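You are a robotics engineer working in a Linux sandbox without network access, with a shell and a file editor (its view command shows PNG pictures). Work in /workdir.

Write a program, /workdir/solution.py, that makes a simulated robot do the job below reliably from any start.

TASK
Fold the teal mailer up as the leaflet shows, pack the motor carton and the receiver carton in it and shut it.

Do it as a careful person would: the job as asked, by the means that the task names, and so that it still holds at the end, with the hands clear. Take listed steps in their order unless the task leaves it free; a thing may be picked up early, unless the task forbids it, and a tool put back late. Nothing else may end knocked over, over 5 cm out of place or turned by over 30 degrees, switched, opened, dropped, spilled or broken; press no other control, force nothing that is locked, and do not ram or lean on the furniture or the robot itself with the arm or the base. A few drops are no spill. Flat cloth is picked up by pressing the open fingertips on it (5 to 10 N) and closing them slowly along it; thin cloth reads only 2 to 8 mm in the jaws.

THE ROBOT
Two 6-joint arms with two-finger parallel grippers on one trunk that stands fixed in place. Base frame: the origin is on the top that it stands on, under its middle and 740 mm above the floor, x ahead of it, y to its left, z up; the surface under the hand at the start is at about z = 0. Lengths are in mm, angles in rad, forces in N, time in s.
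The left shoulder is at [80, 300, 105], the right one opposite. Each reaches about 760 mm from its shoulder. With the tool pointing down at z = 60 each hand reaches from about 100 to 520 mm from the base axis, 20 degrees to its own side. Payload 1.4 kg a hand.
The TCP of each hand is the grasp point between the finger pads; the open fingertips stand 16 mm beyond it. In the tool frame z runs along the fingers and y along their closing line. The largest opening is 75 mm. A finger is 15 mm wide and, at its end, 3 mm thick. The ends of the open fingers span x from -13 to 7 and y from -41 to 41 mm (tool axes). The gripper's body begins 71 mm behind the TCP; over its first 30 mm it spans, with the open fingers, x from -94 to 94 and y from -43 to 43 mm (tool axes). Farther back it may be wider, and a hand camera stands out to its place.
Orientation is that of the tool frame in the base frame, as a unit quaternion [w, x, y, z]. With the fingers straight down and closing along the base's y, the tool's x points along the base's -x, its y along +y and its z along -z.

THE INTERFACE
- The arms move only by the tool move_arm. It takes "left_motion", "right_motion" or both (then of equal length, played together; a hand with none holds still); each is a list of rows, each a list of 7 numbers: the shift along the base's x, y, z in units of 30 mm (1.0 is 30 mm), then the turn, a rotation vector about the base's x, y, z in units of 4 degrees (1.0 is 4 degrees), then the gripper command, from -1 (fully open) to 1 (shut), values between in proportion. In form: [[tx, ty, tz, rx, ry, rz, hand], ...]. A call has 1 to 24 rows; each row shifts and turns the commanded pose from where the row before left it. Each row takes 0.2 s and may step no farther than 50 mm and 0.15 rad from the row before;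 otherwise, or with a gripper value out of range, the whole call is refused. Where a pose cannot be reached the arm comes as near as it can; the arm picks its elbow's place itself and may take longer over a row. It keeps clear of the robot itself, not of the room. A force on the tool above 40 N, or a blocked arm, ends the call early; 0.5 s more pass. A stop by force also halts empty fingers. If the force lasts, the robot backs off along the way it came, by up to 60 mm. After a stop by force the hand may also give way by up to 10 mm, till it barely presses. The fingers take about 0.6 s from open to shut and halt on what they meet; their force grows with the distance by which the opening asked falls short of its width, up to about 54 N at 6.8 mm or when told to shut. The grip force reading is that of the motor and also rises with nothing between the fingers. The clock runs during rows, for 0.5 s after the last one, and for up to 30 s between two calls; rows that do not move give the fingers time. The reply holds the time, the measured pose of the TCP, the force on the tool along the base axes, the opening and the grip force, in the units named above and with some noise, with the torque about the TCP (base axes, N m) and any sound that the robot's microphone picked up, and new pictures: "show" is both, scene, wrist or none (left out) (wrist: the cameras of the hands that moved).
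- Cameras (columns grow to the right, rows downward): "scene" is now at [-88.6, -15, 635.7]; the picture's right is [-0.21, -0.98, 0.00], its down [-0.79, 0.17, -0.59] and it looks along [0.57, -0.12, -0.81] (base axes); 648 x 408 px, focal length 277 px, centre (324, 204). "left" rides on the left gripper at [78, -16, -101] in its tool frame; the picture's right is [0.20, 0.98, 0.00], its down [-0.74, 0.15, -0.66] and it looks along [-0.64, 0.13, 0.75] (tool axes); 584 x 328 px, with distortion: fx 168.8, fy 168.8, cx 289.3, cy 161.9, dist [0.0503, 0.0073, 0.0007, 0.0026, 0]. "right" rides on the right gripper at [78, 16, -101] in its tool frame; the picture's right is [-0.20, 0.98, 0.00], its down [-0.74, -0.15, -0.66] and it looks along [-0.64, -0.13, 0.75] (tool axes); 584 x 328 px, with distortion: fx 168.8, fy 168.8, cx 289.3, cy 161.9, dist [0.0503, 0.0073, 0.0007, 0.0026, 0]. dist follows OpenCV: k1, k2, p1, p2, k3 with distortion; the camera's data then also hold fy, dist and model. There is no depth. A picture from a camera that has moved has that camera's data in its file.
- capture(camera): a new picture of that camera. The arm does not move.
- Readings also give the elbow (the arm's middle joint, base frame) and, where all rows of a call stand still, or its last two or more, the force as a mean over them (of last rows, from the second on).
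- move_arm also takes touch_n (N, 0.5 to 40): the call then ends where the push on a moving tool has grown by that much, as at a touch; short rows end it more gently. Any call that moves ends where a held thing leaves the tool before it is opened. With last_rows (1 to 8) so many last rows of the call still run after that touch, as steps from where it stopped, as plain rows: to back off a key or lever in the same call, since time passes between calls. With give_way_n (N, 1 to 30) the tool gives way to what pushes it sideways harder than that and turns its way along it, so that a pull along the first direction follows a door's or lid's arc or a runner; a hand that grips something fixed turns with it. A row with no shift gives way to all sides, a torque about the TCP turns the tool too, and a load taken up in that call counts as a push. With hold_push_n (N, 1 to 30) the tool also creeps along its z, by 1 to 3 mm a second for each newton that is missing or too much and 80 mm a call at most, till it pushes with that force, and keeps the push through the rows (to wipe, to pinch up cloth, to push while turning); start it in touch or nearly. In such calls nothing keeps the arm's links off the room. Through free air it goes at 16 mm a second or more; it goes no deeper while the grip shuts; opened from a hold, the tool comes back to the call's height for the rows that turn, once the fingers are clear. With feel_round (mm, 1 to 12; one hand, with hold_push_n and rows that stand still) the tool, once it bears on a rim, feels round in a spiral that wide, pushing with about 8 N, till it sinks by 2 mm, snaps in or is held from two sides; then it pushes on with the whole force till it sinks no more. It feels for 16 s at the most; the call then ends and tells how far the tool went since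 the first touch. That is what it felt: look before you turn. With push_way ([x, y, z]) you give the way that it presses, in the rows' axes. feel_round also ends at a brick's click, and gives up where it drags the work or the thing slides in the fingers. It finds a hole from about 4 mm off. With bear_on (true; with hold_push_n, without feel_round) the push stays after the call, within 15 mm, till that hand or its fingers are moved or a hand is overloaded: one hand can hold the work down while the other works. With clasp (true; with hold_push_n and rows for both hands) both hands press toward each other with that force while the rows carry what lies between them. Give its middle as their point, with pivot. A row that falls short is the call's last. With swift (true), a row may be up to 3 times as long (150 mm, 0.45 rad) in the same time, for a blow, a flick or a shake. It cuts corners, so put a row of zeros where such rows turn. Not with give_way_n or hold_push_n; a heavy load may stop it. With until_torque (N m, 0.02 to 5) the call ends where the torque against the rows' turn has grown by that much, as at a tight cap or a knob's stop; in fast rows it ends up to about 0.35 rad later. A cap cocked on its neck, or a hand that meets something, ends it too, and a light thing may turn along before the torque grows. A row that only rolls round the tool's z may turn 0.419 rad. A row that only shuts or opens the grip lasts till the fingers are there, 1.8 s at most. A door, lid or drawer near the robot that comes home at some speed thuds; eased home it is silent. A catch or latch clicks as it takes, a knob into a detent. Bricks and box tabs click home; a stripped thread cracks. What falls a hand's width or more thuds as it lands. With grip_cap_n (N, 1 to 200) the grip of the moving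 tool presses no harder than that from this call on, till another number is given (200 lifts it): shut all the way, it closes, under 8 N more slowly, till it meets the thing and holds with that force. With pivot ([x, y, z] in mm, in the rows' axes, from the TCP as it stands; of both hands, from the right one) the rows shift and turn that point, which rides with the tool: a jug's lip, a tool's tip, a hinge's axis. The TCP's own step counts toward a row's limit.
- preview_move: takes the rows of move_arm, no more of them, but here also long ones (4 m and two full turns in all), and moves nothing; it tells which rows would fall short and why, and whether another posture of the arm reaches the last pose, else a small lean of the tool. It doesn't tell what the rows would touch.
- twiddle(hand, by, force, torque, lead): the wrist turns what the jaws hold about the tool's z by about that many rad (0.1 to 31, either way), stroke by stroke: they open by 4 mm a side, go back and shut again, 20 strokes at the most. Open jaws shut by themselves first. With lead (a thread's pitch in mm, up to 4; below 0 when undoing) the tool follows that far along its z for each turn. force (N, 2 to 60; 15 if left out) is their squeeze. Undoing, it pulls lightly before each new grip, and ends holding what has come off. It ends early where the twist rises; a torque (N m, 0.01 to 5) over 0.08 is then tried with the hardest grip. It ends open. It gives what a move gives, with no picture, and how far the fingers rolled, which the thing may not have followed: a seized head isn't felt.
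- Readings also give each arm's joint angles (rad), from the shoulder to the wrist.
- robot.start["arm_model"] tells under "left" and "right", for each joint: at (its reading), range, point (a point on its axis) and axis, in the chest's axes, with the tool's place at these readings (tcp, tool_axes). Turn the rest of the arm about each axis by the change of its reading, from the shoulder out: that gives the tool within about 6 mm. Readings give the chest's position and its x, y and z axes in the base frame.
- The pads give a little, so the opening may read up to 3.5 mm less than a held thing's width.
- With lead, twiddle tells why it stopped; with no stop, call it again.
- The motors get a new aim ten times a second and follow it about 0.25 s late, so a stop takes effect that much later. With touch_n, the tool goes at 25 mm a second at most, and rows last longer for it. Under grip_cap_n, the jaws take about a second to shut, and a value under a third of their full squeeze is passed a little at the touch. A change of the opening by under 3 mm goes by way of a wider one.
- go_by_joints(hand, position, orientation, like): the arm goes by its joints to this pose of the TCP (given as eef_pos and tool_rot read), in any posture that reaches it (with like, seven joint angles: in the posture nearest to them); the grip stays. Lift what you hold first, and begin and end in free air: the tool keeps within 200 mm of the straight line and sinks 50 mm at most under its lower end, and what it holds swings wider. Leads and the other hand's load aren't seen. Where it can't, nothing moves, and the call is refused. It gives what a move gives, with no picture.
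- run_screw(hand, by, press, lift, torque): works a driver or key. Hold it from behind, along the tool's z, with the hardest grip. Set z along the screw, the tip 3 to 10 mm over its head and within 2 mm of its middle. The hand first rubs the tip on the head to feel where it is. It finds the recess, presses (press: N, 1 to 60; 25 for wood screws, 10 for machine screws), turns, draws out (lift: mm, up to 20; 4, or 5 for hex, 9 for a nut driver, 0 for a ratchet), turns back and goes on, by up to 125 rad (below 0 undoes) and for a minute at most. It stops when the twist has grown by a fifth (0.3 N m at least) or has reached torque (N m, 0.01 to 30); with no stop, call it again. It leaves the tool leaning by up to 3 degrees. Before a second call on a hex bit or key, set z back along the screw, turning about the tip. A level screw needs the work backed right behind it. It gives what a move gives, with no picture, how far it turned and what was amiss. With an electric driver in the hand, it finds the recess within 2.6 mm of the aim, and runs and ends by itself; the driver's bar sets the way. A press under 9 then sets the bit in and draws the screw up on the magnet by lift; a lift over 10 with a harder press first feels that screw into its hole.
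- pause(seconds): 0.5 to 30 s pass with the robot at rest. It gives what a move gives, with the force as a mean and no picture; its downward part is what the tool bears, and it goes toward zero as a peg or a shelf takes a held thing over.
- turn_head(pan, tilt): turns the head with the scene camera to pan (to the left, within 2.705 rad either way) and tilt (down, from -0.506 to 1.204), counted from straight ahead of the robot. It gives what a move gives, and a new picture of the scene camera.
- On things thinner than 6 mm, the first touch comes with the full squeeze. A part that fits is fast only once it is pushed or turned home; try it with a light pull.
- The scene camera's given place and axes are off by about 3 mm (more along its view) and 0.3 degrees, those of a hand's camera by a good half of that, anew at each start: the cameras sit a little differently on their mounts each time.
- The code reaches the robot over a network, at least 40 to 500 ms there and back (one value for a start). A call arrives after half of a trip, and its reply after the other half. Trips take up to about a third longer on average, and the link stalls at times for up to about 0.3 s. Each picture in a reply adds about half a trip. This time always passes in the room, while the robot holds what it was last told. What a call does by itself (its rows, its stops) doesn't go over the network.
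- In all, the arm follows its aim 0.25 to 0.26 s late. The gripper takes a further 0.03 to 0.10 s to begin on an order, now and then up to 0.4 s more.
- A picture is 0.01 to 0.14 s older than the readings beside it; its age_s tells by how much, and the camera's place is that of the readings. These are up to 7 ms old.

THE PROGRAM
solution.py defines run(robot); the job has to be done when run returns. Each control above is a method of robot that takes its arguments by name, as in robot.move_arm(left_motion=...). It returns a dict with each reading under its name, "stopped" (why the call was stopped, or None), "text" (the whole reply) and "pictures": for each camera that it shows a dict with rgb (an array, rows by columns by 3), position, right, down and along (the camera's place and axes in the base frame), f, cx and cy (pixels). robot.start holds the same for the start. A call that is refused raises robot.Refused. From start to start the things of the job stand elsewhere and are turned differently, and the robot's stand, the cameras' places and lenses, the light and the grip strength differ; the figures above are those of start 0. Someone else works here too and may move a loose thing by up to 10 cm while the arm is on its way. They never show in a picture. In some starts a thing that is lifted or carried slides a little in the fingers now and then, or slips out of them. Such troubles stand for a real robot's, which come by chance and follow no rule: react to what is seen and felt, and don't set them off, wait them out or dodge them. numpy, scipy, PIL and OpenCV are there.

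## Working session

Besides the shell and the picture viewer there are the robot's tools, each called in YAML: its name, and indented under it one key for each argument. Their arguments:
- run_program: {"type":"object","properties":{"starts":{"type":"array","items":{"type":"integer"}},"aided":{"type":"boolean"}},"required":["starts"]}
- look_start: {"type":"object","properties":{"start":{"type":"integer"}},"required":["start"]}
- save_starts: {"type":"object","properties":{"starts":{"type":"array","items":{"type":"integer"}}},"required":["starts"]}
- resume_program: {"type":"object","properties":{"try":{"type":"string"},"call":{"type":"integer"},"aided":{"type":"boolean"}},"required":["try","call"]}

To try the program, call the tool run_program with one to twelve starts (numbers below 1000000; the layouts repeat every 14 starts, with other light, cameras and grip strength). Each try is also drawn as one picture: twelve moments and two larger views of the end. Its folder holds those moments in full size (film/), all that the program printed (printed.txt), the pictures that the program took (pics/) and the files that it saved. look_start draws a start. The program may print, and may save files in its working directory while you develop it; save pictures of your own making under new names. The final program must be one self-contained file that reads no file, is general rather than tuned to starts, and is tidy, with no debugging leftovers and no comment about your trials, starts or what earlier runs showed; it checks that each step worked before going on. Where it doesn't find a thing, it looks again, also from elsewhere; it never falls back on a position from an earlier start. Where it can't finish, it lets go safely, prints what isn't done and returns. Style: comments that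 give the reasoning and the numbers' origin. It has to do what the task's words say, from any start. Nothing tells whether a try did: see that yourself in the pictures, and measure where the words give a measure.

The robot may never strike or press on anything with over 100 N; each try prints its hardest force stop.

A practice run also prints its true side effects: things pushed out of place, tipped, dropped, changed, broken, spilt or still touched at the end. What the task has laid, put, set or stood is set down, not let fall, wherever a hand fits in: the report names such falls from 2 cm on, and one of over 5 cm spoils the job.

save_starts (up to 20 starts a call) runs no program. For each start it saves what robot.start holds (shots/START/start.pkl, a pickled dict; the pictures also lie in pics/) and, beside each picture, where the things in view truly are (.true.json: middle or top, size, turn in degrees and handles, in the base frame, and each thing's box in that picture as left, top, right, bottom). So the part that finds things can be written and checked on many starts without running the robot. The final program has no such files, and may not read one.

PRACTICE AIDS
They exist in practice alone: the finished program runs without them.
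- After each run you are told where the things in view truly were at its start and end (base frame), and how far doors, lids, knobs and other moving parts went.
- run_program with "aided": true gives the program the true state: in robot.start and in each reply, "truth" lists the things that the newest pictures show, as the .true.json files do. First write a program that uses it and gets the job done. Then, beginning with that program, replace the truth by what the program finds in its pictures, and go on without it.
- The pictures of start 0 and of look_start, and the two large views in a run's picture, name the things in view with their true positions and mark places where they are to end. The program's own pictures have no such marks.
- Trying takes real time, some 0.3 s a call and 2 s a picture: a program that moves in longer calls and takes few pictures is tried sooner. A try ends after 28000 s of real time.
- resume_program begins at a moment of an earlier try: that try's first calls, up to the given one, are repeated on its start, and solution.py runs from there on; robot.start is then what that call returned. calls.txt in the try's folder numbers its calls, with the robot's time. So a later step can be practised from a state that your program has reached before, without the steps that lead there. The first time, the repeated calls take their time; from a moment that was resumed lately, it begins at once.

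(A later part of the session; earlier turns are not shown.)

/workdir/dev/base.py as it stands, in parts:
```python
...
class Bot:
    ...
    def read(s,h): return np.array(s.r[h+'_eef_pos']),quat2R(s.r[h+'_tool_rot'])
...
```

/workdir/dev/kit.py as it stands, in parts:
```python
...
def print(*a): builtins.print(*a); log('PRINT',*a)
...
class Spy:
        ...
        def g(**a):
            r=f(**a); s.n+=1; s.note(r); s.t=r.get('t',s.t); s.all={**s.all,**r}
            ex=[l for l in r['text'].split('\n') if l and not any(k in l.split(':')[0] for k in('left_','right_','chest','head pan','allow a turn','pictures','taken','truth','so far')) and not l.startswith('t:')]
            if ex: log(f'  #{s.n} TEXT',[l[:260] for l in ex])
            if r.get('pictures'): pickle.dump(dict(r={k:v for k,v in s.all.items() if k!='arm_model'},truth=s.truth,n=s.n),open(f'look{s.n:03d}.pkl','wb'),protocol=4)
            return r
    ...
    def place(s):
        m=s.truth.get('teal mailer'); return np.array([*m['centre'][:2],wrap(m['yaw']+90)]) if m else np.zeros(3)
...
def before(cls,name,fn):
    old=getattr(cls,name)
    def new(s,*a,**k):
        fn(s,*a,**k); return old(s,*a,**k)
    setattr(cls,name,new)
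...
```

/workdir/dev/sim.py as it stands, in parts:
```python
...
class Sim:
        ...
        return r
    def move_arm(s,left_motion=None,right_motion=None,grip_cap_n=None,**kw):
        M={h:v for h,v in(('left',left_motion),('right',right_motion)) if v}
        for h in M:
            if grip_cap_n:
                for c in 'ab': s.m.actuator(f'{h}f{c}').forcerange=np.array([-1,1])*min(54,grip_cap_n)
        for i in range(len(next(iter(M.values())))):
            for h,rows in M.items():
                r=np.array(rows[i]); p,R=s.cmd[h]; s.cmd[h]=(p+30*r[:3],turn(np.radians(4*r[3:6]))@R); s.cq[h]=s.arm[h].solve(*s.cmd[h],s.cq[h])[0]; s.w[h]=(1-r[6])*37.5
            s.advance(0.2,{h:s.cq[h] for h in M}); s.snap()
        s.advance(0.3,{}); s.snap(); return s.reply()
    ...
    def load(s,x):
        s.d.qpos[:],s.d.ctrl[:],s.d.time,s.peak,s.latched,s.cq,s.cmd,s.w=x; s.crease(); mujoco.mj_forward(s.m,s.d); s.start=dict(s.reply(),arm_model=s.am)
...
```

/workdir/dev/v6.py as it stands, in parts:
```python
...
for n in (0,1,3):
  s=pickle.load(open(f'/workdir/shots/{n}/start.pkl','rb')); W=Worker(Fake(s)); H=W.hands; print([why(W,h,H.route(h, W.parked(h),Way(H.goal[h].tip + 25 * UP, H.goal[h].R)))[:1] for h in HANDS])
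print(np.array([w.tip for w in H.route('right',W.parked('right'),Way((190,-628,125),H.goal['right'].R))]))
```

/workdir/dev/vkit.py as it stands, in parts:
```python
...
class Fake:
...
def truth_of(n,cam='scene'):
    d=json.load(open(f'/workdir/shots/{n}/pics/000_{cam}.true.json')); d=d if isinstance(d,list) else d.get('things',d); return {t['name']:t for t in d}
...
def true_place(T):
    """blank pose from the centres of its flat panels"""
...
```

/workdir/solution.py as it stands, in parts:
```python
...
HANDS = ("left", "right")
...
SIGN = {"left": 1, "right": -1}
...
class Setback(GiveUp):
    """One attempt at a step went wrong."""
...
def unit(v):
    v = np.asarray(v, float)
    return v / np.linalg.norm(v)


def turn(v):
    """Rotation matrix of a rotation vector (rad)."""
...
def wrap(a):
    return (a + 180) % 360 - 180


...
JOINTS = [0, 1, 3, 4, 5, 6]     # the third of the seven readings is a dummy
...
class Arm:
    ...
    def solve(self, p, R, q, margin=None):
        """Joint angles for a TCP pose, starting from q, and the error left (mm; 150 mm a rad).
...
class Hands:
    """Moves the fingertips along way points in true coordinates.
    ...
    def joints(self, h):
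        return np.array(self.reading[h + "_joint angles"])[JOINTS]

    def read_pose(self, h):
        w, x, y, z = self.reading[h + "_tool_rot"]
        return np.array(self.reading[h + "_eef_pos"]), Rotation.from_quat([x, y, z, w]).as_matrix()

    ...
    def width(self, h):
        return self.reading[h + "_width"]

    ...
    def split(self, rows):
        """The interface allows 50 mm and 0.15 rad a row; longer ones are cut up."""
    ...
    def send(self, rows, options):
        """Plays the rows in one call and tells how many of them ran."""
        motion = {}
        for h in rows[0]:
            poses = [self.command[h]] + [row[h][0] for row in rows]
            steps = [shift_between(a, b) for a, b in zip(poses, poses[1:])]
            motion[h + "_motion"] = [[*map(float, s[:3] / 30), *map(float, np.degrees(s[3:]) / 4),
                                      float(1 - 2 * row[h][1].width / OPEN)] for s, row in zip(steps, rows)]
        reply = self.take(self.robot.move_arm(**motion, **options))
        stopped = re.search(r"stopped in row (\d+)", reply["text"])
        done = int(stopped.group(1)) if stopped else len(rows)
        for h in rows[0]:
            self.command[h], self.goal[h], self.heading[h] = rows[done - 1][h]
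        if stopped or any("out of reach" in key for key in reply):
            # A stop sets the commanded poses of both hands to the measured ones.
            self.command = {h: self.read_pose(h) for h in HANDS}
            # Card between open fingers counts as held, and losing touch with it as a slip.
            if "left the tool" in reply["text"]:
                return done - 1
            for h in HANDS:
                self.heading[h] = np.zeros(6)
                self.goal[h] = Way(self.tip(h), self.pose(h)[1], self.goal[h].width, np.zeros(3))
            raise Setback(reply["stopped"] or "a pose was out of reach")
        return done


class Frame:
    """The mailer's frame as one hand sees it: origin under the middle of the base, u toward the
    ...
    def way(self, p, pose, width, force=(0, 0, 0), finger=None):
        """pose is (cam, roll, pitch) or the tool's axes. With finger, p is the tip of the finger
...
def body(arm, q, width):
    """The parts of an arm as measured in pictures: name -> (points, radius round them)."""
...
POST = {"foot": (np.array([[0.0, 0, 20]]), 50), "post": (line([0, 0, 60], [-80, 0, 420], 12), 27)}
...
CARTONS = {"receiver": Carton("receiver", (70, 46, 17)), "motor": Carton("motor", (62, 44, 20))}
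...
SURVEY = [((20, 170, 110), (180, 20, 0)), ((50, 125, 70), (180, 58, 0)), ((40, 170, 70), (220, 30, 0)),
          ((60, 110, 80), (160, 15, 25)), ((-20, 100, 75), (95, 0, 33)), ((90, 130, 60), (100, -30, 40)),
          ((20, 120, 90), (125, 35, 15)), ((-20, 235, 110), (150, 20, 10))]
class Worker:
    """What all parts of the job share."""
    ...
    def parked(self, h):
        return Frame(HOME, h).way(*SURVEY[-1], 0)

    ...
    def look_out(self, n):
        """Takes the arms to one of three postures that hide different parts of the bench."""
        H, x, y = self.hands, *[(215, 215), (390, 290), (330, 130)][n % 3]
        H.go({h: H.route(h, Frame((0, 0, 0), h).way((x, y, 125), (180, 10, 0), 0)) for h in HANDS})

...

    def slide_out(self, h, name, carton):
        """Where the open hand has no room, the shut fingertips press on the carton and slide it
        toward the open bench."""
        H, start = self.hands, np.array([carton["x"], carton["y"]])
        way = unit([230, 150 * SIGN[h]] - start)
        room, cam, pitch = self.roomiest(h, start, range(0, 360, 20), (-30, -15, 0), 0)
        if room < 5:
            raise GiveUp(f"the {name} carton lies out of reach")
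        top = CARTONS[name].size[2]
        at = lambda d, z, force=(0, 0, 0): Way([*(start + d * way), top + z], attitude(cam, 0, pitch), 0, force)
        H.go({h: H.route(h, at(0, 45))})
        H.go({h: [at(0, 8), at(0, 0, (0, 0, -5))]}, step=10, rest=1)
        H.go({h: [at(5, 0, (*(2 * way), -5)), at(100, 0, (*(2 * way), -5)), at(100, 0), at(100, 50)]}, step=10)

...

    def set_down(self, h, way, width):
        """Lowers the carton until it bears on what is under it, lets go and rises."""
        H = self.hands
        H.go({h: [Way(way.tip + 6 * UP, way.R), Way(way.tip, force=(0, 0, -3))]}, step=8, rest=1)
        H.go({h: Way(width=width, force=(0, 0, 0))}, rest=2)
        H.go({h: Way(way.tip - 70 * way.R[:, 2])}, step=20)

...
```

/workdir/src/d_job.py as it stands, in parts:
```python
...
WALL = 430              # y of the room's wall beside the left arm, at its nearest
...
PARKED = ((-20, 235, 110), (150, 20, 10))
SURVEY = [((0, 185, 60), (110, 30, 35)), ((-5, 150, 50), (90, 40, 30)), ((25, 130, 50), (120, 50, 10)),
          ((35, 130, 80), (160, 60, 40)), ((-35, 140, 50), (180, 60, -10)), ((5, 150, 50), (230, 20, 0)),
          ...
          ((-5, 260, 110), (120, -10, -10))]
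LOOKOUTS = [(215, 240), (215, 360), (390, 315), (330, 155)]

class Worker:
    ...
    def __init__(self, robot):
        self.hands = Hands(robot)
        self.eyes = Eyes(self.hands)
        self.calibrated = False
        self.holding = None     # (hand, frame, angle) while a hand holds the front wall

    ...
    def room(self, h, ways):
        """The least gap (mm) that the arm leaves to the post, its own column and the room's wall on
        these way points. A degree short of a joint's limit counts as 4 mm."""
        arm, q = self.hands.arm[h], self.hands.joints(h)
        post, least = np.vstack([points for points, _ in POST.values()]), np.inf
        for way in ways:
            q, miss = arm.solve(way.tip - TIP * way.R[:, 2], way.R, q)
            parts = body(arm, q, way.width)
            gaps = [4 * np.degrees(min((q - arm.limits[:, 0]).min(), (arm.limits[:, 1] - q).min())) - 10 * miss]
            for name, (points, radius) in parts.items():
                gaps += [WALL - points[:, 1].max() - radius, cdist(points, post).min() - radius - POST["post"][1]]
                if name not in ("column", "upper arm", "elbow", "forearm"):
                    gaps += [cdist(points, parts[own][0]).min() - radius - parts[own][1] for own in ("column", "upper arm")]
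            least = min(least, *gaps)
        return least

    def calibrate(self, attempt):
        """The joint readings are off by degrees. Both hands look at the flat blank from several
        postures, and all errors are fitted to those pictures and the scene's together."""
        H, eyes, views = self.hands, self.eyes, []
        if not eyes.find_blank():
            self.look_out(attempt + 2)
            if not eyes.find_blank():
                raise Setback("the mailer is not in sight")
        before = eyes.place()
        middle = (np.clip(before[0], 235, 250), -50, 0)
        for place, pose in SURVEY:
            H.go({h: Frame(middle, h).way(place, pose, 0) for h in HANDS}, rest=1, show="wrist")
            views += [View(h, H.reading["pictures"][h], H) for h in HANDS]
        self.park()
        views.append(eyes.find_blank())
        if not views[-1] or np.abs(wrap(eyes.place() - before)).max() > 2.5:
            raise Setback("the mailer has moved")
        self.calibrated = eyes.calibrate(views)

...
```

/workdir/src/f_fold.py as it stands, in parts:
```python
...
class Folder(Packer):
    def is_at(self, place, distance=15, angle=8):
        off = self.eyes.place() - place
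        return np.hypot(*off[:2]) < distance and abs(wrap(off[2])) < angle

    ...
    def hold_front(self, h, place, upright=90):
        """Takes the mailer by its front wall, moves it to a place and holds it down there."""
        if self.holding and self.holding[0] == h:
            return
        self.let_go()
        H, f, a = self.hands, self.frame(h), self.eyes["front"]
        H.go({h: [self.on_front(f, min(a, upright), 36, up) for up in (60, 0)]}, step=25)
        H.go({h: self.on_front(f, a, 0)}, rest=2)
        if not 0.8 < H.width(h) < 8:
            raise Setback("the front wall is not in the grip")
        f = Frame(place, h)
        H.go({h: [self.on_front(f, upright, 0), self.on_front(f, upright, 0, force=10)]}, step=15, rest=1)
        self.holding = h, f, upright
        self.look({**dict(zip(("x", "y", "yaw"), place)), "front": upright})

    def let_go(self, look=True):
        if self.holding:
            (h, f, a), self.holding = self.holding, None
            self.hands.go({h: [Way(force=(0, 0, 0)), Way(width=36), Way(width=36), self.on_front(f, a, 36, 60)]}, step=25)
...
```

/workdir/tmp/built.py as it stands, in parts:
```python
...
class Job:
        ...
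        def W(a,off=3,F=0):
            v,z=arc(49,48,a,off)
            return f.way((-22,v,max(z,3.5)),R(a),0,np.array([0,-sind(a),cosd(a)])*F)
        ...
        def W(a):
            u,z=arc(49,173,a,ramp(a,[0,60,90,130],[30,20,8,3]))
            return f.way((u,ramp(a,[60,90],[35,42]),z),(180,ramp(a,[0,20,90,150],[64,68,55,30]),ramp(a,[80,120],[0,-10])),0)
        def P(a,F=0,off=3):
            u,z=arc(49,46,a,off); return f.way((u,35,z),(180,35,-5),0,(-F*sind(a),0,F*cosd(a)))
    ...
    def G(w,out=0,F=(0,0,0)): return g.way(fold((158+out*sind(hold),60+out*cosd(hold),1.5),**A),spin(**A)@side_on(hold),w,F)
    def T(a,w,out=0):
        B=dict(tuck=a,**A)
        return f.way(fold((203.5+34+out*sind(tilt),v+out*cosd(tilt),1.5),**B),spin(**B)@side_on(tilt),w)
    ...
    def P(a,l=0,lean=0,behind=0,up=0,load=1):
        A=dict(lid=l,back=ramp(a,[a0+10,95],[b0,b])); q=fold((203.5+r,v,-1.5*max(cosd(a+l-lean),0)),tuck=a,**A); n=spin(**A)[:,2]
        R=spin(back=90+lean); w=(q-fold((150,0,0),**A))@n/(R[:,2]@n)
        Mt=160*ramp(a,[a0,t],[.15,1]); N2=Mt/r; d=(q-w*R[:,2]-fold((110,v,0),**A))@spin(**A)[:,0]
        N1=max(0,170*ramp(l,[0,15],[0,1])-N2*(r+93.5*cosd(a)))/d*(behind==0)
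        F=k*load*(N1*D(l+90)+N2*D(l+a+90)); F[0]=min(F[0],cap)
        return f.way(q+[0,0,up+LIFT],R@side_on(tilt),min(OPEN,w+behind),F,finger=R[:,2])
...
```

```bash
        H.go({h: [moved(at(0), f.axes @ [0, 45, 10]), moved(at(-50), f.axes @ [-5, 30, 10]), at(-50)]}, step=25)
        H.go({h: [at(a, 1.7 * (a > 0)) for a in np.linspace(-35, 158, 15)]}, step=12, rest=1)
        H.go({h: [at(a) for a in np.linspace(143, 70, 6)] + [moved(at(70), f.axes @ [0, 60, 30])]}, step=20, rest=1)
        self.look({f"{h} front ear": 90})
        self.park(h)

    def right_back_wall(self, h, attempt):
        """Folding the ears pushes the back wall back; a push behind the lid sets it upright again."""
        self.hold_front(OTHER[h], STATION[h])
        H, f, start = self.hands, self.frame(h), self.eyes["back"]

        def at(a, out=0):
            u, z = arc(112, a, 5)
            return f.way((u, 84 + out, z), (180, 62, 6), 0)

        H.go({h: [at(start, 90), at(start - 18, 80), at(start - 18)]}, step=25)
        H.go({h: [at(a) for a in np.linspace(start - 18, 98 + 8 * attempt, 5)]}, step=12, rest=1)
        H.go({h: [at(72), at(70, 80), at(90, 100)]}, step=20)
        self.park(h)
        self.look()

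    def side_wall(self, h):
        """Raises the outer wall, rolls the inner one over the ears and presses its tabs home."""
        self.hold_front(OTHER[h], STATION[h])
        H, f, (o, g, upright), u, pitch = self.hands, self.frame(h), self.holding, -10, 26
        # The holding hand tips the mailer by 8 degrees, which lifts this side off the bench.
        held, tipped, edge = self.on_front(g, upright, 0), turn_deg(g.axes[:, 0], 8 * SIGN[h]), g.point((0, 83, 0))
        low = lambda v, z: f.way((u, v, z), (180, 48, 0), 0)
        H.go({o: Way(edge + tipped @ (held.tip - edge) + 2 * UP, tipped @ held.R, 0, (0, 0, 0)), h: low(232, 40)}, step=25)
        H.go({h: [low(228, 7), low(194, 6)]}, step=14)

        def raised(a, force=0):
            return f.way(fold((u, 194, -4 - 17 * sind(max(42 - a, 0))), outer=a),
                         (180, np.interp(a, [15, 90], [48, 60]), np.interp(a, [10, 60], [0, pitch])), 0,
                         spin(outer=a) @ [0, 0, force])

        H.go({o: [held, self.on_front(g, upright, 0, force=12)], h: raised(14)}, step=12, rest=1)
        H.go({h: [raised(a, 1) for a in np.linspace(14, 94, 9)]}, step=18, rest=1)
        self.look({f"{h} outer": 90}, [o])
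        if self.eyes[f"{h} outer"] < 70:
            raise Setback(f"the {h} outer wall has not come up")
        f = self.frame(h)

        def rolled(a, width=None, force=0):
            """One finger turns the inner wall by a, while the other backs the outer wall."""
            inner = max(a - 90, min(a / 2, 7))
            tip = fold((u, 198, -0.5), inner=inner, top=a - inner, outer=90)
            roll = np.interp(a, [30, 45, 70, 90, 120, 150, 170], [60, 56, 42, 33, 20, 6, 0])
            if width is None:
                width = min(OPEN, (85.5 - tip[1]) / cosd(roll)) if a > 45 else OPEN
            return f.way(tip, (180, roll, pitch), width, (0, 0, -force), finger=(0, -1, 1))

        H.go({h: [rolled(5, width) for width in np.linspace(0, OPEN, 11)]}, step=12)
        H.go({h: [rolled(a, force=2.2 * sind(a)) for a in (15, 30, 45, 60, 72, 84, 96, 108, 120)]}, step=8, rest=1)
        self.let_go(look=False)
        H.go({h: [rolled(a, force=force) for a, force in ((130, 3), (140, 4), (150, 5), (155, 5))]}, step=5, rest=2)
        self.look({f"{h} top": 90, f"{h} inner": 65}, [o])
        self.seat(h, u, pitch)

    def seat(self, h, u, pitch):
        """The fingers pinch the double wall to its finished thickness, which brings the tabs over
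        their slots, and pull it down until they click."""
        H, f = self.hands, self.frame(h)
        at = lambda z, width, force=0: f.way((u, 80, z), (180, 0, pitch), width, (0, 0, -force))
        for width in (9.1, 8.7, 9.5, 8.3):
            H.go({h: at(17, width)}, step=3, rest=2)
            heard = H.reading["text"]
            H.go({h: [at(15, width, 6), at(7, width, 8)]}, step=2.5, rest=1)
            heard += H.reading["text"]
            H.go({h: Way(force=(0, 0, 0))}, rest=1)
            if "click" in heard:
                break
            H.go({h: [Way(width=15), at(24, 15)]}, step=8)
        v = f.local(H.tip(h))[1]
        H.go({h: [Way(width=30), Way(width=30), f.way((u - 10, v, 80), (180, 0, pitch), 30)]}, step=20)
        self.park()
        shut = {f"{h} {name}": 90 for name in ("outer", "top", "inner", "front ear", "back ear")}
        if "click" in heard:
            self.eyes.locked |= set(shut)
        self.look(shut)

    def fold_tray(self):
        eyes = self.eyes
        self.until("folding the front wall", lambda: eyes["front"] > 70, self.front_wall)
        self.until("folding the back wall", lambda: eyes["back"] > 70, self.back_wall)
        for h in ("right", "left"):
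            self.until(f"folding the {h} back ear", lambda: eyes[f"{h} back ear"] > 65, lambda n: self.back_ear(h))
            self.until(f"folding the {h} front ear", lambda: eyes[f"{h} front ear"] > 65, lambda n: self.front_ear(h))
        for h in ("left", "right"):
            self.until("setting the back wall upright", lambda: eyes["back"] > 80, lambda n: self.right_back_wall(h, n))
            self.until(f"folding the {h} side", lambda: f"{h} inner" in eyes.locked, lambda n: self.side_wall(h))

    def bring_to(self, place):
        def attempt(n):
            self.hold_front("left", place, 82)
            self.let_go()

        self.until("moving the tray", lambda: self.is_at(place, 18, 9), attempt)

    def tuck_flap(self, attempt):
        """The left hand pinches the lid below the crease. The right one twists the flap over, and
        then presses it further with one finger."""
        H, f, g = self.hands, self.frame("right"), self.frame("left")
        lid = dict(lid=self.eyes["lid"], back=self.eyes["back"])
        aside = lambda way, shift: moved(way, f.axes @ shift)

        def on_lid(width, out=0):
            return g.way(fold((158 + out * sind(24), 60 + out * cosd(24), CARD / 2), **lid), spin(**lid) @ side_on(24), width)

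        def on_flap(a, width, out=0):
            return f.way(fold((237.5 + out * sind(55), 12 + out * cosd(55), CARD / 2), tuck=a, **lid),
                         spin(tuck=a, **lid) @ side_on(55), width)

        def over_flap(a, out=0, force=2):
            off = 1.5 + 3 * max(cosd(a), 0)
            tip = (203.5 + 44 * cosd(a) + off * sind(a) + out, 12 + out, 1.5 + 44 * sind(a) - off * cosd(a))
            push = force * np.interp(a, [48, 88], [0, 1]) * np.array([-max(cosd(a), 0), 0, -sind(a)])
            return f.way(fold(tip, **lid), spin(**lid) @ side_on(55), 60, push, finger=(-1, 0, 0))

        H.go({"left": [on_lid(55, 90), on_lid(55)]}, step=25)
        H.go({"left": on_lid(0)}, rest=2)
        start = self.eyes["tuck"]
        H.go({"right": [aside(on_flap(start, 50), shift) for shift in ([0, 150, -50], [0, 90, -10], [0, 50, 0], [0, 0, 0])]}, step=25)
        H.go({"right": on_flap(start, 0)}, rest=2)
        H.go({"right": [on_flap(a, 0) for a in np.linspace(start, 94, 10)[1:]]}, step=20, rest=1)
        H.go({"right": [on_flap(a, 0) for a in np.linspace(94, 48, 5)[1:]] + [on_flap(48, 30)] * 2 + [on_flap(48, 30, 40)]}, step=20)
        H.go({"right": [over_flap(48, 25), over_flap(40)]}, step=20)
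        H.go({"right": [over_flap(a) for a in np.linspace(48, 90, 6)]}, step=15, rest=1)
        H.go({"right": [over_flap(a) for a in np.linspace(90, 110 + 8 * attempt, 4)]}, step=8, rest=1)
        H.go({"right": [over_flap(a, force=0) for a in np.linspace(95, 55, 4)]
              + [over_flap(55, 15, 0), aside(over_flap(55, 15, 0), [0, 90, 0])]}, step=15)
        H.go({"left": [on_lid(55)] * 3 + [on_lid(55, 90)]}, step=25)
        self.park()
        self.look({"tuck": 57})

    def wing(self, h, attempt):
        """One finger turns the wing in while the other backs the lid, and both pinch it nearly flat."""
        self.hold_front(OTHER[h], WING_STATION[h], 82)
        H, f, start = self.hands, self.frame(h), self.eyes["back"] + 0.4 * self.eyes["lid"] - 12

        def at(a, back=90, out=0, width=None):
            off = 1.5 + 3 * max(cosd(a), 0)
            depth, force = 40 * sind(a) - off * cosd(a), 0
            if width is None:
                width = 60 if a < 100 else min(60, depth + np.interp(a, [100, 130], [12, 1.5]))
                force = 2.4 * (back > 80)
            tip = (154, 71.4 + 40 * cosd(a) + off * sind(a) + out, 1.5 + depth + np.interp(a, [0, 30, 90, 130], [0, 8, 5, 0]))
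            return f.way(fold(tip, back=back), spin(back=90) @ side_on(24), width,
                         (-force * max(cosd(a), 0), -force * sind(a), 0), finger=(-1, 0, 0))

        H.go({h: [at(0, start, 60), at(0, start)]}, step=25)
        H.go({h: [at(0, back) for back in np.linspace(start, 90, 4)] + [at(a) for a in np.linspace(0, 100, 9)]}, step=12, rest=1)
        H.go({h: [at(a) for a in np.linspace(100, 165 + 4 * attempt, 8)]}, step=8, rest=2)
        H.go({h: [at(a, width=72) for a in np.linspace(145, 85, 4)] + [at(85, out=70, width=72)]}, step=15)
        self.park(h)
        self.look({f"{h} wing": 90})

    def shut(self, attempt):
        """One finger lies on the tuck flap and one behind the lid. The flap is kept bent far enough
        to pass inside the front wall while the lid comes down; then the lid is pressed home."""
        H, f, flap, back = self.hands, self.frame("right"), self.eyes["tuck"], self.eyes["back"]
        v, r, bent, lag, lift = 4, 38, 116, 20, 2
        normal = lambda a: np.array([-sind(a), 0, cosd(a)])

        def on_flap(a, lid=0, lean=0, behind=0, up=0, load=0.7):
            """The flap at a and the lid at `lid`; the hand leans forward by `lean`, and the rear
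            finger stays `behind` the lid. The forces are those that the two creases take."""
            angles = dict(lid=lid, back=np.interp(a, [flap + 10, 95], [back, 91]))
            tip = fold((203.5 + r, v, -1.5 * max(cosd(a + lid - lean), 0)), tuck=a, **angles)
            R, (along, _, across) = spin(back=90 + lean), spin(**angles).T
            width = (tip - fold((150, 0, 0), **angles)) @ across / (R[:, 2] @ across)
            lever = (tip - width * R[:, 2] - fold((110, v, 0), **angles)) @ along
            on_tuck = 160 * np.interp(a, [flap, bent], [0.15, 1]) / r
            on_lid = max(0, 170 * min(1, lid / 15) - on_tuck * (r + 93.5 * cosd(a))) / lever * (behind == 0)
            force = load * (on_lid * normal(lid + 90) + on_tuck * normal(lid + a + 90))
            return f.way(tip + (up + lift) * UP, R @ side_on(50), min(OPEN, width + behind), np.minimum(force, [0, 99, 99]),
                         finger=R[:, 2])

        reach = 93.5 - r * sind(bent - 90 + lag) / cosd(lag)

        def on_lid(lid, lean, width, force=3, up=0):
            return f.way(fold((110 + reach, v, 0), lid=lid, back=91) + (up + lift) * UP, spin(back=90 + lean) @ side_on(50),
                         width, (0, 0, -force), finger=(1, 0, 1))

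        start = on_flap(flap, behind=18, up=30, load=0)
        H.go({"right": [moved(start, f.axes @ shift) for shift in ([0, 150, -30], [0, 90, 0], [0, 0, 0])]}, step=25)
        H.go({"right": [on_flap(a, np.interp(a, [flap, 85], [0, 4]), np.interp(a, [70, 95], [0, 5 - lag]),
                                np.interp(a, [flap, 100], [18, 12])) for a in np.linspace(flap, 94, 6)]}, step=8, rest=1)
        H.go({"right": [on_flap(96, 5, 5 - lag, 5), on_flap(bent - 8, 7, 7 - lag)]}, step=4, rest=1)
        for a, lids, step in ((bent - 8, (10, 16, 22), 10), (bent - 8, (28, 33, 38), 10), (bent, (46, 50, 54), 8), (bent, (58, 63), 8)):
            H.go({"right": [on_flap(a, lid, lid - lag) for lid in lids]}, step=step, rest=1)
        H.go({"right": [on_lid(64, 33, 45), on_lid(64, 26, 50), on_lid(65, 20, 55), on_lid(67, 15, 60)]}, step=10, rest=1)
        H.go({"right": [on_lid(lid, 12, 60) for lid in (72, 78, 84, 90)] + [on_lid(90, 12, 60, 10)]}, step=5, rest=2)
        # The front finger then squeezes the front wall against the flap, which holds by friction.
        H.go({"right": [on_lid(90, 12, width, 10) for width in np.linspace(56, 95.5 - reach, 8)]}, step=5, rest=2)
        H.go({"right": [on_lid(90, 12, 32, 6), on_lid(90, 12, 36, 6), on_lid(90, 12, 36, 0), on_lid(90, 12, 36, 0, 30)]}, step=6)
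        H.go({"right": on_lid(90, 0, 60, 0, 100)})
        self.park()
        self.look({"lid": 90, "tuck": 90, "back": 90, "front": 90})

    def close_lid(self):
        eyes = self.eyes
        self.bring_to(LID_STATION)
        self.until("folding the tuck flap", lambda: eyes["tuck"] > 45, self.tuck_flap)
        for h in HANDS:
            self.until(f"folding the {h} wing", lambda: eyes[f"{h} wing"] > 80, lambda n: self.wing(h, n))
        self.let_go()
        self.until("shutting the lid", lambda: eyes["lid"] + eyes["back"] > 172, self.shut)
E
cat > src/g_run.py <<'E'


def run(robot):
    job = Folder(robot)
    steps = [("get ready", job.wake), ("clear the bench", job.clear_bench), ("fold the tray", job.fold_tray),
             ("pack the cartons", job.pack_all), ("shut the mailer", job.close_lid)]
    for n, (_, step) in enumerate(steps):
        try:
            step()
        except (GiveUp, robot.Refused) as trouble:
            job.withdraw()
            print(f"Stopped at {trouble}. Not done: {', '.join(name for name, _ in steps[n:])}.")
            return
    print("The mailer is folded, packed and shut.")
E
grep -n "shut(" dev/*.py | head; ls -t runs | head -12; tail -12 runs/059_start6/solution.py; cat dev/fake.py dev/clr.py
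```

```text
dev/m1.py:4:        H.look(); J.shut('right',t=120,ease=10); J.park(); H.look()
dev/m3.py:5:        J.park(); J.t2=J.H.reading['t']; J.shut('right',**a)
dev/ops.py:213:def shut(s,h,v=4,tilt=50,t=106,r=38,b=91,k=0.7,dl=20,err=(0,0,0),end=63,cap=0.0,ease=6):
060_start7
060_start8
060_start0
060_start4
059_start6
058_start6
057_start6
056_start6
055_start6
054_start6
053_start6
052_start6
    d=93.5-r*sind(t-90+dl)/cosd(dl)
    def L(l,lean=0,w=55,F=3,up=0,d=d): return f.way(fold((110+d,v,0),lid=l,back=b)+[0,0,up+LIFT],spin(back=90+lean)@side_on(tilt),w,(0,0,-F),finger=(1,0,1))
    H.go({h:[L(end+1,33,45),L(end+1,26,50),L(end+2,20,55),L(end+4,15,60)]},step=10,rest=1)
    H.go({h:[L(l,12,60) for l in(72,78,84,90)]+[L(90,12,60,F=10)]},step=5,rest=2)
    H.go({h:[L(90,12,w,F=10) for w in np.linspace(56,d*-1+93.5+2,8)]},step=5,rest=2); H.look()
    H.go({h:[L(90,12,w,F=6) for w in(32,36)]+[L(90,12,36,F=0),L(90,12,36,F=0,up=30)]},step=6); H.look(); H.go({h:L(90,w=60,F=0,up=100)})
Job.shut=shut
def run(robot):
    H=DevHands(robot,DQ6,('057_start6',207)); J=Job(H)
    try:
        H.look(); J.shut('right',t=120,ease=10); J.park(); H.look()
    except GiveUp as e: log('GIVEUP',e)
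class Fake:
    """kinematics only: records joint margins of all way points"""
    sim=True
    def __init__(s,place,angles):
        d=pickle.load(open('/workdir/shots/6/start.pkl','rb')); s.arm={h:Arm(d['arm_model'][h],np.array([0,0,105.])) for h in HANDS}
        s.place=np.array(place,float); s.A=angles; s.goal={h:Frame(HOME,h).way((-20,235,110),(150,20,10),0) for h in HANDS}
        s.q={h:s.arm[h].solve(g.tip-TIP*g.R[:,2],g.R,s.arm[h].at)[0] for h,g in s.goal.items()}; s.lo=np.full(6,9.); s.ey=-999; s.pole=999; s.miss=0; s.reading={}
    def go(s,moves,*a,**k):
        for h,ws in moves.items():
            A=s.arm[h]
            for w in (ws if isinstance(ws,list) else [ws]):
                g=s.goal[h]=w.after(s.goal[h]); q,m=A.solve(g.tip-TIP*g.R[:,2],g.R,s.q[h]); s.q[h]=q; s.miss=max(s.miss,m)
                s.lo=np.minimum(s.lo,np.minimum(q-A.limits[:,0],A.limits[:,1]-q)); P=A.chain(q)[2]
                if h=='left': s.ey=max(s.ey,P[2][1])
                cam=g.tip+g.R@[95,0,-130]
                s.pole=min(s.pole,*(np.hypot(*p[:2])-r for p,r in((P[3],45),(P[4],45),(P[5],35),(cam,20))))
    def tip(s,h): return s.goal[h].tip
    def angles(s): return s.A
    def look(s): pass
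    def report(s): pass
    def __str__(s): return f'miss {s.miss:.0f} margin {np.degrees(s.lo).round(0)} elbow {s.ey:.0f} pole {s.pole:.0f}'
import mujoco
class Clr:
    """static clearance of a hand from the mailer, table, pole and other hand, and joint margins"""
    def __init__(s,edge=400):
        s.S=S=Sim(place=HOME,edge=edge,cartons=((100,600,0),(100,-600,0))); s.m,s.d=S.m,S.d; s.q={}
        s.G={h:[i for i,n in enumerate(S.gn) if n.startswith(h+'_')] for h in HANDS}
        s.P=[i for i,n in enumerate(S.gn) if '_' not in n and n not in('receiver','motor')]
        for h in HANDS: s.q[h]=S.arm[h].at.copy(); s.put(h,Frame(HOME,h).way((-20,235,110),(150,20,10),0)); 
        s.q0={h:s.q[h].copy() for h in HANDS}
    def box(s,place,**A):
        j=s.m.joint('box').qposadr[0]; y=np.radians(place[2]); s.d.qpos[j:j+7]=[place[0]/1000,place[1]/1000,0,np.cos(y/2),0,0,np.sin(y/2)]
        for n,i in zip(s.S.hn,s.S.hq): s.d.qpos[i]=np.radians(A.get(n,0))
    def put(s,h,w,q=None):
        a=s.S.arm[h]; q,miss=a.solve(w.tip-TIP*w.R[:,2],w.R,s.q[h] if q is None else q); s.q[h]=q; s.d.qpos[s.S.qa[h]]=q
        for n in 'ab': s.d.joint(f'{h}f{n}').qpos=w.width/2000
        mg=np.degrees(np.minimum(q-a.limits[:,0],a.limits[:,1]-q))
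        return (mg.min() if miss<1 else -99),int(mg.argmin())+1,a.chain(q)[2][2][1]
    def dist(s,h,skip=(),tip=('pad','f0'),far=25):
        mujoco.mj_kinematics(s.m,s.d); gn=s.S.gn; best=(far,''); X=s.d.geom_xpos; r=s.m.geom_rbound
        for i in s.G[h]:
            n=gn[i].split('_')[1]; n=n[:3] if n.startswith('pad') else 'f'+n[2] if n[:2] in('fa','fb') else n
            if n in('l1','l2'): continue
            for j in s.P+s.G[OTHER[h]]:
                if n in tip and gn[j] in skip: continue
                if np.linalg.norm(X[i]-X[j])>r[i]+r[j]+far/1000: continue
                x=mujoco.mj_geomDistance(s.m,s.d,i,j,far/1000,None)*1000
                if n in('pad','f0','f1'): x=x*2.5 if x>0 else x
                if x<best[0] and x!=0: best=(x,n+'/'+gn[j])
        return best
```

```bash
cd /workdir; cat dev/v12.py; grep -h " w " runs/04[0-9]_start6/log.txt | head -30 | cut -c1-200
```

```text
s=pickle.load(open('/workdir/shots/6/start.pkl','rb')); W=Worker(Fake(s)); H=W.hands; rng=np.random.default_rng(0)
def leaning(cam,toward,angle): return turn_deg([-sind(toward),cosd(toward),0],angle)@attitude(cam)
def axes(z,x):
    z=unit(z); x=unit(np.array(x,float)-z*(z@x)); return np.array([x,np.cross(z,x),z]).T
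def side_on(tilt): return axes((-sind(tilt),-cosd(tilt),0),(-1,0,0))
WORK=[((-8,55,4),(90,0,33)),((-49,48,35),(90,0,17)),((60,100,25),leaning(195,104,56)),((30,80,25),leaning(80,116,48)),((-40,85,35),leaning(92,84,46)),((-10,194,6),(180,48,0)),((-10,80,15),(180,0,26)),((-10,80,15),(180,0,26)),((49,60,110),spin(back=90)@side_on(24)),((30,12,180),spin(back=90)@side_on(55)),((-20,4,95),spin(back=130)@side_on(50)),((-20,4,95),spin(back=130)@side_on(50)),((-10,27,9),(180,0,20))]
h='left'; arm=H.model[h]; v=View(h,s['pictures'][h],H); p0,R0=H.pose(h); cl=R0.T@(v.centre-p0); al=R0.T@v.axes; SD=np.array([ERRORS[h,'arm',k] for k in range(11)]+[ERRORS[h,k] for k in range(6)]); SD[6:9]=5
st=blank_state(); v.joints[h]=(arm,v.joints[h][1],0); v.prepare(M,dict(st,x=400,y=0)); free=v.free
def ik(w): return arm.solve(w.tip-TIP*w.R[:,2],w.R,arm.usual)[0]
def jac(q,loc):
    f=lambda e,dq=0:arm.corrected(e).pose(q+dq); p,R=f(np.zeros(11)); g=lambda pr:np.r_[pr[0]+pr[1]@loc-p-R@loc,200*turn_between(R,pr[1])]/1e-3
    return np.array([g(f(e*1e-3)) for e in np.eye(11)]).T,p+R@loc,R
JW=[jac(ik(Frame((250,-30,0),h).way(p,a,0)),np.array([0,0,16.]))[0][:3] for p,a in WORK]; JW=np.array([np.c_[j,np.zeros((3,6))]*SD for j in JW])
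BL=[dict(st,x=169,y=-106,yaw=-174),dict(st,x=282,y=-81,yaw=145),dict(st,x=190,y=-40,yaw=174),dict(st,x=197,y=100,yaw=143),dict(st,x=231,y=61,yaw=-177),dict(st,x=168,y=59,yaw=-151)]
def info(w,b):
    q=ik(w); J,c,R=jac(q,cl); A=R@al; C=M.corners(b); sil,facing=v.outline(M,C,(c,A)); ch=np.flatnonzero(facing[M.face]); P=M.edge_points(C,ch); seen=(P-c)@A; at=v.pixels(seen)
    run=(C[M.end[ch]]-C[M.start[ch]])@A; run=v.pixels(seen+run/np.linalg.norm(run,axis=1)[:,None])-at; n=np.c_[-run[:,1],run[:,0]]/(np.linalg.norm(run,axis=1)[:,None]+1e-9); pick=lambda im,p:map_coordinates(im,[p[:,1],p[:,0]],order=0)
    k=(seen[:,2]>25)&(pick(sil,at+3*n)==0)&(pick(sil,at-2*n)>0)&(pick(free,at+3*n)>0)&(P[:,0]>40); P=P[k]; n=n[k]; at=at[k]
    E=np.array([((v.pixels((P-c-x[:3])@(turn(x[3:]/200)@A))-at)*n).sum(1)/1e-3 for x in np.eye(6)*1e-3]).T; I=E.T@E/1.5**2
    Jm=np.zeros((6,6)); Jm[:3,:3]=A; Jm[3:,3:]=A*200*np.pi/180; Jp=J[:,:6]*.15+0; 
    Cv=np.linalg.inv(I+1e-6*np.eye(6))+.3**2*np.eye(6)+jp(q,c)@jp(q,c).T; Jf=np.c_[J,Jm]*SD
    return Jf.T@np.linalg.solve(Cv,Jf),k.sum()
def jp(q,c):
    _,_,P,A=arm.chain(q); return np.array([np.r_[np.cross(a,c-p),200*a] for a,p in zip(A,P)]).T*np.radians(.15)
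def place(b): return (np.clip(b['x'],225,250),-50*np.sign(-b['y']) if 0 else 0,0)
def crit(N): return np.sqrt(np.mean([np.einsum('wij,jk,wik->w',JW,np.linalg.inv(n+np.eye(17)),JW) for n in N]))
def infos(p,a): 
    r=[info(Frame((0,0,0),h).way(p,a,0),b) for b in BL]; return np.array([x[0] for x in r]),min(x[1] for x in r)
if __name__=='__main__':
    old=sum(infos((p[0]+235,p[1]-50,p[2]),a)[0] for p,a in SURVEY); print('old',crit(old))
    C=[]
    while len(C)<260:
        p=(int(rng.uniform(17,36))*10,int(rng.uniform(7,22))*10,int(rng.uniform(5,15))*10); a=(int(rng.uniform(7,24))*10,int(rng.uniform(-4,7))*10,int(rng.uniform(-2,6))*10); w=Frame((0,0,0),h).way(p,a,0)
        if W.room(h,[W.parked(h),w])<15: continue
        B=body(arm,ik(w),0); 
        if min(pts[:,1].min()-r for pts,r in B.values())<15 or min(pts[:,2].min()-r for n,(pts,r) in B.items() if n!='column')<40 or min(pts[:,0].min()-r for n,(pts,r) in B.items() if n in('camera','wrist'))<70: continue
        N,k=infos(p,a)
        if k>=45: C.append((p,a,N,k))
    pickle.dump(C,open('/workdir/tmp/C.pkl','wb'))
    S=[]
    for n in range(12):
        S.append(min(C,key=lambda c:crit(sum(x[2] for x in S)+c[2])))
        for i in range(len(S)): S[i]=min(C,key=lambda c:crit(sum(x[2] for j,x in enumerate(S) if j!=i)+c[2]))
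        print(n+1,crit(sum(x[2] for x in S)).round(2),[(x[0],x[1],int(x[3])) for x in S] if n in(7,9) else '')
#103 t258.3 r [-13.8  80.5  30.1] err [ 2.6 -2.3 10.1] F [ 1.  -0.9 -9.5] w 8.5
#104 t261.1 r [ 5.2 68.6 86.6] err [-3.4  3.  -3.4] F [-0.1 -0.1  1.5] w 29.9
#110 t268.5 r [-1.  79.1 83.1] err [-1.   4.1 -1.9] F [ 1.5 -4.7 -0.7] w 0.0
#111 t270.5 r [ 0.3 74.6 65.9] err [ 0.3  2.6 -0.1] F [ 1.1 -3.6 -0.8] w 0.0
#112 t272.1 r [ 0.2 74.  65.1] err [0.2 2.  2.1] F [ 1.3 -3.6 -3. ] w 0.0
#113 t273.7 r [ 0.2 74.6 64.3] err [0.2 2.6 1.3] F [ 1.4 -4.  -4.8] w 0.0
#114 t275.3 r [ 0.4 74.5 63.5] err [0.4 2.5 0.5] F [ 1.  -3.  -7.3] w 0.0
#115 t276.9 r [ 0.4 74.7 63. ] err [0.4 2.7 0. ] F [  0.9  -3.1 -10.5] w 0.0
#116 t278.5 r [ 0.  74.7 62.1] err [ 0.   2.7 -0.9] F [  0.8  -2.9 -14.3] w 0.0
#117 t280.1 r [-0.8 75.3 60.5] err [-0.8  3.3 -2.5] F [  0.6  -2.7 -18.2] w 0.0
#118 t281.9 r [-3.4 76.2 55.9] err [-3.4  4.2 -7.1] F [  0.3  -1.7 -22.3] w 0.0
#119 t283.7 r [-3.5 76.6 54.9] err [-3.5  4.6 -8.1] F [  0.1  -1.6 -27. ] w 0.0
#120 t286.5 r [-1.5 74.1 91.1] err [-2.5  1.9  1.1] F [ 1.7 -4.1 -1.6] w 0.0
#103 t258.3 r [-12.4  77.3  34.1] err [ 1.4 -1.8  2.1] F [-0.1  0.3 -0.9] w 15.3
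#104 t259.9 r [-13.8  77.6  30.2] err [ 0.  -1.5  0.2] F [-0.1  0.4 -7.7] w 15.3
#105 t261.3 r [-14.1  77.9  29.9] err [-0.2 -1.3 -0.1] F [ -0.1   0.3 -11.6] w 15.3
#106 t262.7 r [-14.5  77.9  29.5] err [-0.6 -1.3 -0.5] F [ -0.1   0.4 -15.3] w 15.3
#107 t264.1 r [-15.1  78.3  28.4] err [-1.3 -0.8 -1.6] F [ -0.2   0.4 -18.6] w 15.3
#108 t266.0 r [-16.8  80.4  23.1] err [-3.   1.2 -6.9] F [ -0.7   0.8 -19.4] w 16.0
#109 t267.9 r [-17.   81.3   4.6] err [-14.9  12.5 -25.4] F [ -2.    1.7 -12.1] w 14.6
#110 t270.5 r [-14.8  80.6   5.8] err [ 2.2 -0.7  1.2] F [-0.3 -0.  -0.5] w 9.2
#111 t272.6 r [-15.5  86.4   5.9] err [1.8 3.1 1.3] F [-0.3 -0.8 -1.1] w 24.1
#103 t258.1 r [-11.9  80.5  32.2] err [0.7 0.1 0.2] F [ 0.  -0.1  0.1] w 8.8
#104 t259.7 r [-12.9  80.4  30.7] err [-0.3  0.  -0.3] F [-0.2  0.1 -3.7] w 8.8
#105 t261.3 r [-13.1  80.7  30.2] err [-0.5  0.3 -0.8] F [-0.2  0.1 -9.3] w 8.8
#106 t262.7 r [-13.6  81.1  29.9] err [-1.   0.7  0.9] F [  0.1  -0.1 -14.6] w 8.8
#107 t264.3 r [-13.3  81.7  29.4] err [-0.7  1.3  5.4] F [  0.7  -0.6 -18.6] w 8.8
#108 t265.9 r [-14.3  83.1  27.7] err [-1.7  2.7  8.7] F [  1.3  -1.1 -21.1] w 8.8
#109 t267.4 r [-15.   83.4  25.1] err [-2.4  3.  11.1] F [  1.7  -1.3 -23. ] w 8.8
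#110 t269.0 r [-15.   83.3  24.6] err [-2.4  2.9 15.6] F [  2.4  -1.8 -26.1] w 8.8
```

```bash
cd /workdir; python3 - <<'E'
p='src/d_job.py'; s=open(p).read()
old=s[s.index('SURVEY = ['):s.index('LOOKOUTS =')]
s=s.replace(old,'''SURVEY = [((230, 210, 110), (120, -10, -10)), ((300, 210, 140), (110, -30, 50)), ((230, 170, 80), (80, -30, 50)),
          ((220, 90, 80), (70, -10, 20)), ((230, 140, 50), (90, 40, 30)), ((260, 80, 50), (120, 50, 10)),
          ((270, 80, 80), (160, 60, 40)), ((190, 90, 50), (180, 60, -10)), ((240, 100, 50), (230, 20, 0)),
          ((240, 90, 50), (160, 0, 30))]
''')
s=s.replace('''        middle = (np.clip(before[0], 235, 250), -50, 0)
''','').replace('Frame(middle, h)','Frame((0, 0, 0), h)')
open(p,'w').write(s)
p='src/f_fold.py'; s=open(p).read()
s=s.replace('''        if not 0.8 < H.width(h) < 8:
            raise Setback("the front wall is not in the grip")
''','''        if H.width(h) > 8:
            raise Setback("the front wall is not in the grip")
''')
s=s.replace('''"front": upright})

    def let_go''','''"front": upright})
        if not self.is_at(place, 20, 10):
            raise Setback("the mailer has not come along")

    def let_go''')
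open(p,'w').write(s)
E
cat > dev/b.sh <<'E'
#!/bin/bash
cd /workdir/dev; cat ../src/[a-g]_*.py kit.py "$@" > /workdir/solution.py; python3 -m py_compile /workdir/solution.py; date
E
cat > dev/v.sh <<'E'
#!/bin/bash
cd /workdir/dev; f=$1; shift; cat ../src/[a-g]_*.py vkit.py $f > ../tmp/v_$f; python3 ../tmp/v_$f "$@"
E
cat > dev/dry.py <<'E'
import inspect
class Dry:
    class Refused(Exception): pass
    def __init__(s,n):
        s.start=pickle.load(open(f'/workdir/shots/{n}/start.pkl','rb')); s.T=truth_of(n); s.t=0; s.calls=0; s.G={}; s.pics=0
    def turn_head(s,**k): return {}
    def move_arm(s,**k):
        H=J.hands; r=dict(text='click',stopped=None,pictures={}); s.calls+=1
        Q={h:H.joints(h) for h in HANDS}; P={h:H.command[h] for h in HANDS}; W={h:H.width(h) for h in HANDS}
        n=len(k.get('left_motion') or k['right_motion']); s.t+=0.2*n+0.8
        name=[f for f in inspect.stack() if f.function not in('move_arm','send','go','<lambda>','park','press','release')][0]; key=f'{name.function}:{name.lineno}'
        for i in range(n):
            for h in HANDS:
                if h+'_motion' in k:
                    row=np.array(k[h+'_motion'][i]); assert np.isfinite(row).all() and abs(row[6])<=1
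                    P[h]=(P[h][0]+30*row[:3],turn(np.radians(4*row[3:6]))@P[h][1]); Q[h]=H.model[h].solve(*P[h],Q[h])[0]; W[h]=(1-row[6])*37.5
            B={h:body(H.model[h],Q[h],W[h]) for h in HANDS}; g={}
            g['hands']=min(cdist(a,b).min()-ra-rb for a,ra in B['left'].values() for b,rb in B['right'].values())
            for h in HANDS:
                if h+'_motion' not in k: continue
                for nm,(p,rr) in B[h].items():
                    nm=nm if isinstance(nm,str) else 'finger'
                    g[h[0]+' '+nm+'/wall']=WALL-p[:,1].max()-rr; g[h[0]+' '+nm+'/post']=min(cdist(p,q).min()-rr-rq for q,rq in POST.values())
                    if nm not in("column","upper arm","elbow","forearm"):
                        for o in("column","upper arm"): g[f'{h[0]} {nm}/{o}']=cdist(p,B[h][o][0]).min()-rr-B[h][o][1]
                        if nm!='finger' and (p[:,0]<420).any(): g[f'{h[0]} {nm}/table']=p[p[:,0]<420,2].min()-rr+8
            a=min(g,key=g.get)
            if g[a]<s.G.get(key,(22,))[0]: s.G[key]=(round(g[a]),a)
        for h in HANDS:
            x,y,z,w=Rotation.from_matrix(P[h][1]).as_quat(); q=np.zeros(7); q[JOINTS]=Q[h]
            if W[h] in(37,39) or abs(W[h]-37)<.01 or abs(W[h]-39)<.01: W[h]+=6
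            r.update({h+'_eef_pos':P[h][0],h+'_tool_rot':[w,x,y,z],h+'_joint angles':q,h+'_width':W[h]})
        if 'show' in k: r['pictures']=s.start['pictures']; s.pics+=2
        return r
def unreach(s,h,goal,miss,q):
    name=[f for f in inspect.stack() if f.function not in('unreach','plan','go','<dictcomp>','<lambda>','park','press','release')][0]; key=f'{name.function}:{name.lineno} reach'
    a=s.arm[h]; j=np.minimum(q-a.limits[:,0],a.limits[:,1]-q).argmin()+1
    if -miss<s.robot.G.get(key,(-8,))[0]: s.robot.G[key]=(-round(miss),f'{h} J{j}')
Hands.out_of_reach=unreach
for n in sys.argv[1:]:
    R=Dry(n); J=Folder(R); E=J.eyes; T=R.T; C={c:dict(x=T[c+' carton']['centre'][0],y=T[c+' carton']['centre'][1],yaw=T[c+' carton']['yaw']) for c in CARTONS}; IN=set()
    E.state.update(true_place(T)); E.find_blank=lambda:1; E.calibrate=lambda v:True
    def look(*h): R.pics+=1+len(h)
    E.look=look; E.find_carton=lambda n,c:dict(C[n]); E.check_carton=lambda n,c,h:c; E.shows_inside=lambda n,c:n in IN
    def wrap_(name,fn):
        old=getattr(J,name)
        def new(*a): r=old(*a); fn(*a); return r
        setattr(J,name,new)
    def stroke(goal,old=J.stroke):
        p=E.place(); off=goal-p; old(goal); d=off[:2]/max(1,abs(wrap(off[2]))/45); E.state['x']+=.9*d[0]; E.state['y']+=.9*d[1]; print('stroke',p,end=' ')
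    J.stroke=stroke
    wrap_('flick',lambda:E.state.update(front=14)); wrap_('right_back_wall',lambda *a:E.state.update(back=85)); wrap_('back_ear',lambda *a:E.state.update(back=70))
    def put(h,name,way):
        p=way.tip-0.4*np.degrees(np.arcsin(way.R[2,0]*-1))*way.R[:,0]*[1,1,0]; C[name].update(x=p[0],y=p[1],yaw=np.degrees(np.arctan2(way.R[1,0],way.R[0,0])))
        if abs(p[1])<100: IN.add(name)
    wrap_('set_down',put)
    def slid(h,name,c): p=np.array([c['x'],c['y']]); p=p+100*unit([240,170*SIGN[h]]-p); C[name].update(x=p[0],y=p[1]); print('slid',end=' ')
    wrap_('slide_out',slid)
    for f in (J.wake,J.clear_bench,J.fold_tray,J.pack_all,J.close_lid): f()
    print('\n',n,'t',round(R.t),'calls',R.calls,'pics',R.pics,{k:v for k,v in R.G.items() if len(sys.argv)==2 or k.split(':')[0] in('stroke','pick','shelve','slide_out','pack','set_down','wake','lower','clear_bench','calibrate')})
E
time dev/v.sh dry.py 6
```

```text
stroke [ 260.4  -82.9 -171.2] stroke [254.1 -65.3 132.8] 
 6 t 540 calls 208 pics 109 {'calibrate:944': (-23, 'l elbow/wall'), 'calibrate:946': (5, 'l elbow/wall'), 'front_wall:1195': (19, 'r camera/upper arm'), 'front_wall:1197': (8, 'l rail/table'), 'flick:1188': (-8, 'r camera/column'), 'front_wall:1207': (0, 'r camera/column'), 'front_wall:1208': (8, 'r camera/column'), 'front_wall:1209': (22, 'r camera/column'), 'front_wall:1212': (14, 'l rail/table'), 'front_wall:1213': (21, 'r camera/upper arm'), 'swing:1221 reach': (-36, 'right J6'), 'swing:1222 reach': (-36, 'right J6'), 'swing:1223 reach': (-36, 'right J6'), 'back_wall:1246': (12, 'r camera/table'), 'back_ear:1309': (17, 'hands'), 'back_ear:1310': (22, 'hands'), 'hold_front:1278': (21, 'r camera/column'), 'side_wall:1349': (19, 'r camera/column'), 'side_wall:1357': (21, 'r camera/column'),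 'side_wall:1374': (14, 'hands'), 'let_go:1287': (13, 'hands'), 'let_go:1288': (19, 'l elbow/wall'), 'side_wall:1358': (19, 'r camera/column'), 'pack:1081': (21, 'l elbow/wall'), 'wing:1472': (16, 'l elbow/wall'), 'wing:1473': (17, 'l elbow/wall'), 'wing:1474': (18, 'l elbow/wall'), 'wing:1475': (10, 'l camera/column'), 'hold_front:1273': (21, 'l elbow/wall')}
real	0m11.571s
user	0m11.518s
sys	0m0.144s
```

```bash
cd /workdir; grep -h "swing('" runs/*/solution.py dev/*.py | sort | uniq -c | cut -c1-250; cat > dev/v14.py <<'E'
s=pickle.load(open('/workdir/shots/6/start.pkl','rb')); W=Worker(Fake(s))
for p,a in SURVEY: print(p,a,why(W,'left',[W.parked('left'),Frame((0,0,0),'left').way(p,a,0)]))
print(why(W,'left',[W.parked('left')]))
E
dev/v.sh v14.py; sed -n '944p;946p' tmp/v_dry.py
```

```text
      2         J.front_wall(); H.look(); J.swing('left',HOME); J.park(); H.look()
      1         J.front_wall(); t1=S.d.time; J.swing('left',HOME); J.park(); J.back_wall('left',130); pickle.dump(S.save(),open('/workdir/tmp/s1.pkl','wb')); 
(230, 210, 110) (120, -10, -10) [('camera/upper arm', (28, 0)), ('camera/column', (33, 0)), ('J4', (34, 1))]
(300, 210, 140) (110, -30, 50) [('camera/upper arm', (28, 0)), ('camera/column', (33, 0)), ('elbow/wall', (37, 1))]
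(230, 170, 80) (80, -30, 50) [('camera/upper arm', (28, 0)), ('camera/column', (33, 0)), ('elbow/wall', (41, 1))]
(220, 90, 80) (70, -10, 20) [('elbow/wall', (20, 1)), ('camera/upper arm', (28, 0)), ('camera/column', (33, 0))]
(230, 140, 50) (90, 40, 30) [('camera/upper arm', (28, 0)), ('J4', (31, 1)), ('camera/column', (33, 0))]
(260, 80, 50) (120, 50, 10) [('camera/upper arm', (28, 0)), ('camera/column', (33, 0)), ('J4', (35, 1))]
(270, 80, 80) (160, 60, 40) [('camera/upper arm', (28, 0)), ('elbow/wall', (30, 1)), ('camera/column', (33, 0))]
(190, 90, 50) (180, 60, -10) [('camera/upper arm', (28, 0)), ('camera/column', (32, 1)), ('elbow/wall', (42, 0))]
(240, 100, 50) (230, 20, 0) [('elbow/wall', (16, 1)), ('camera/upper arm', (28, 0)), ('camera/column', (33, 0))]
(240, 90, 50) (160, 0, 30) [('elbow/wall', (25, 1)), ('camera/upper arm', (28, 0)), ('camera/column', (33, 0))]
[('camera/upper arm', (28, 0)), ('camera/column', (33, 0)), ('elbow/wall', (42, 0))]
            H.go({h: Frame((0, 0, 0), h).way(place, pose, 0) for h in HANDS}, rest=1, show="wrist")
        self.park()
```

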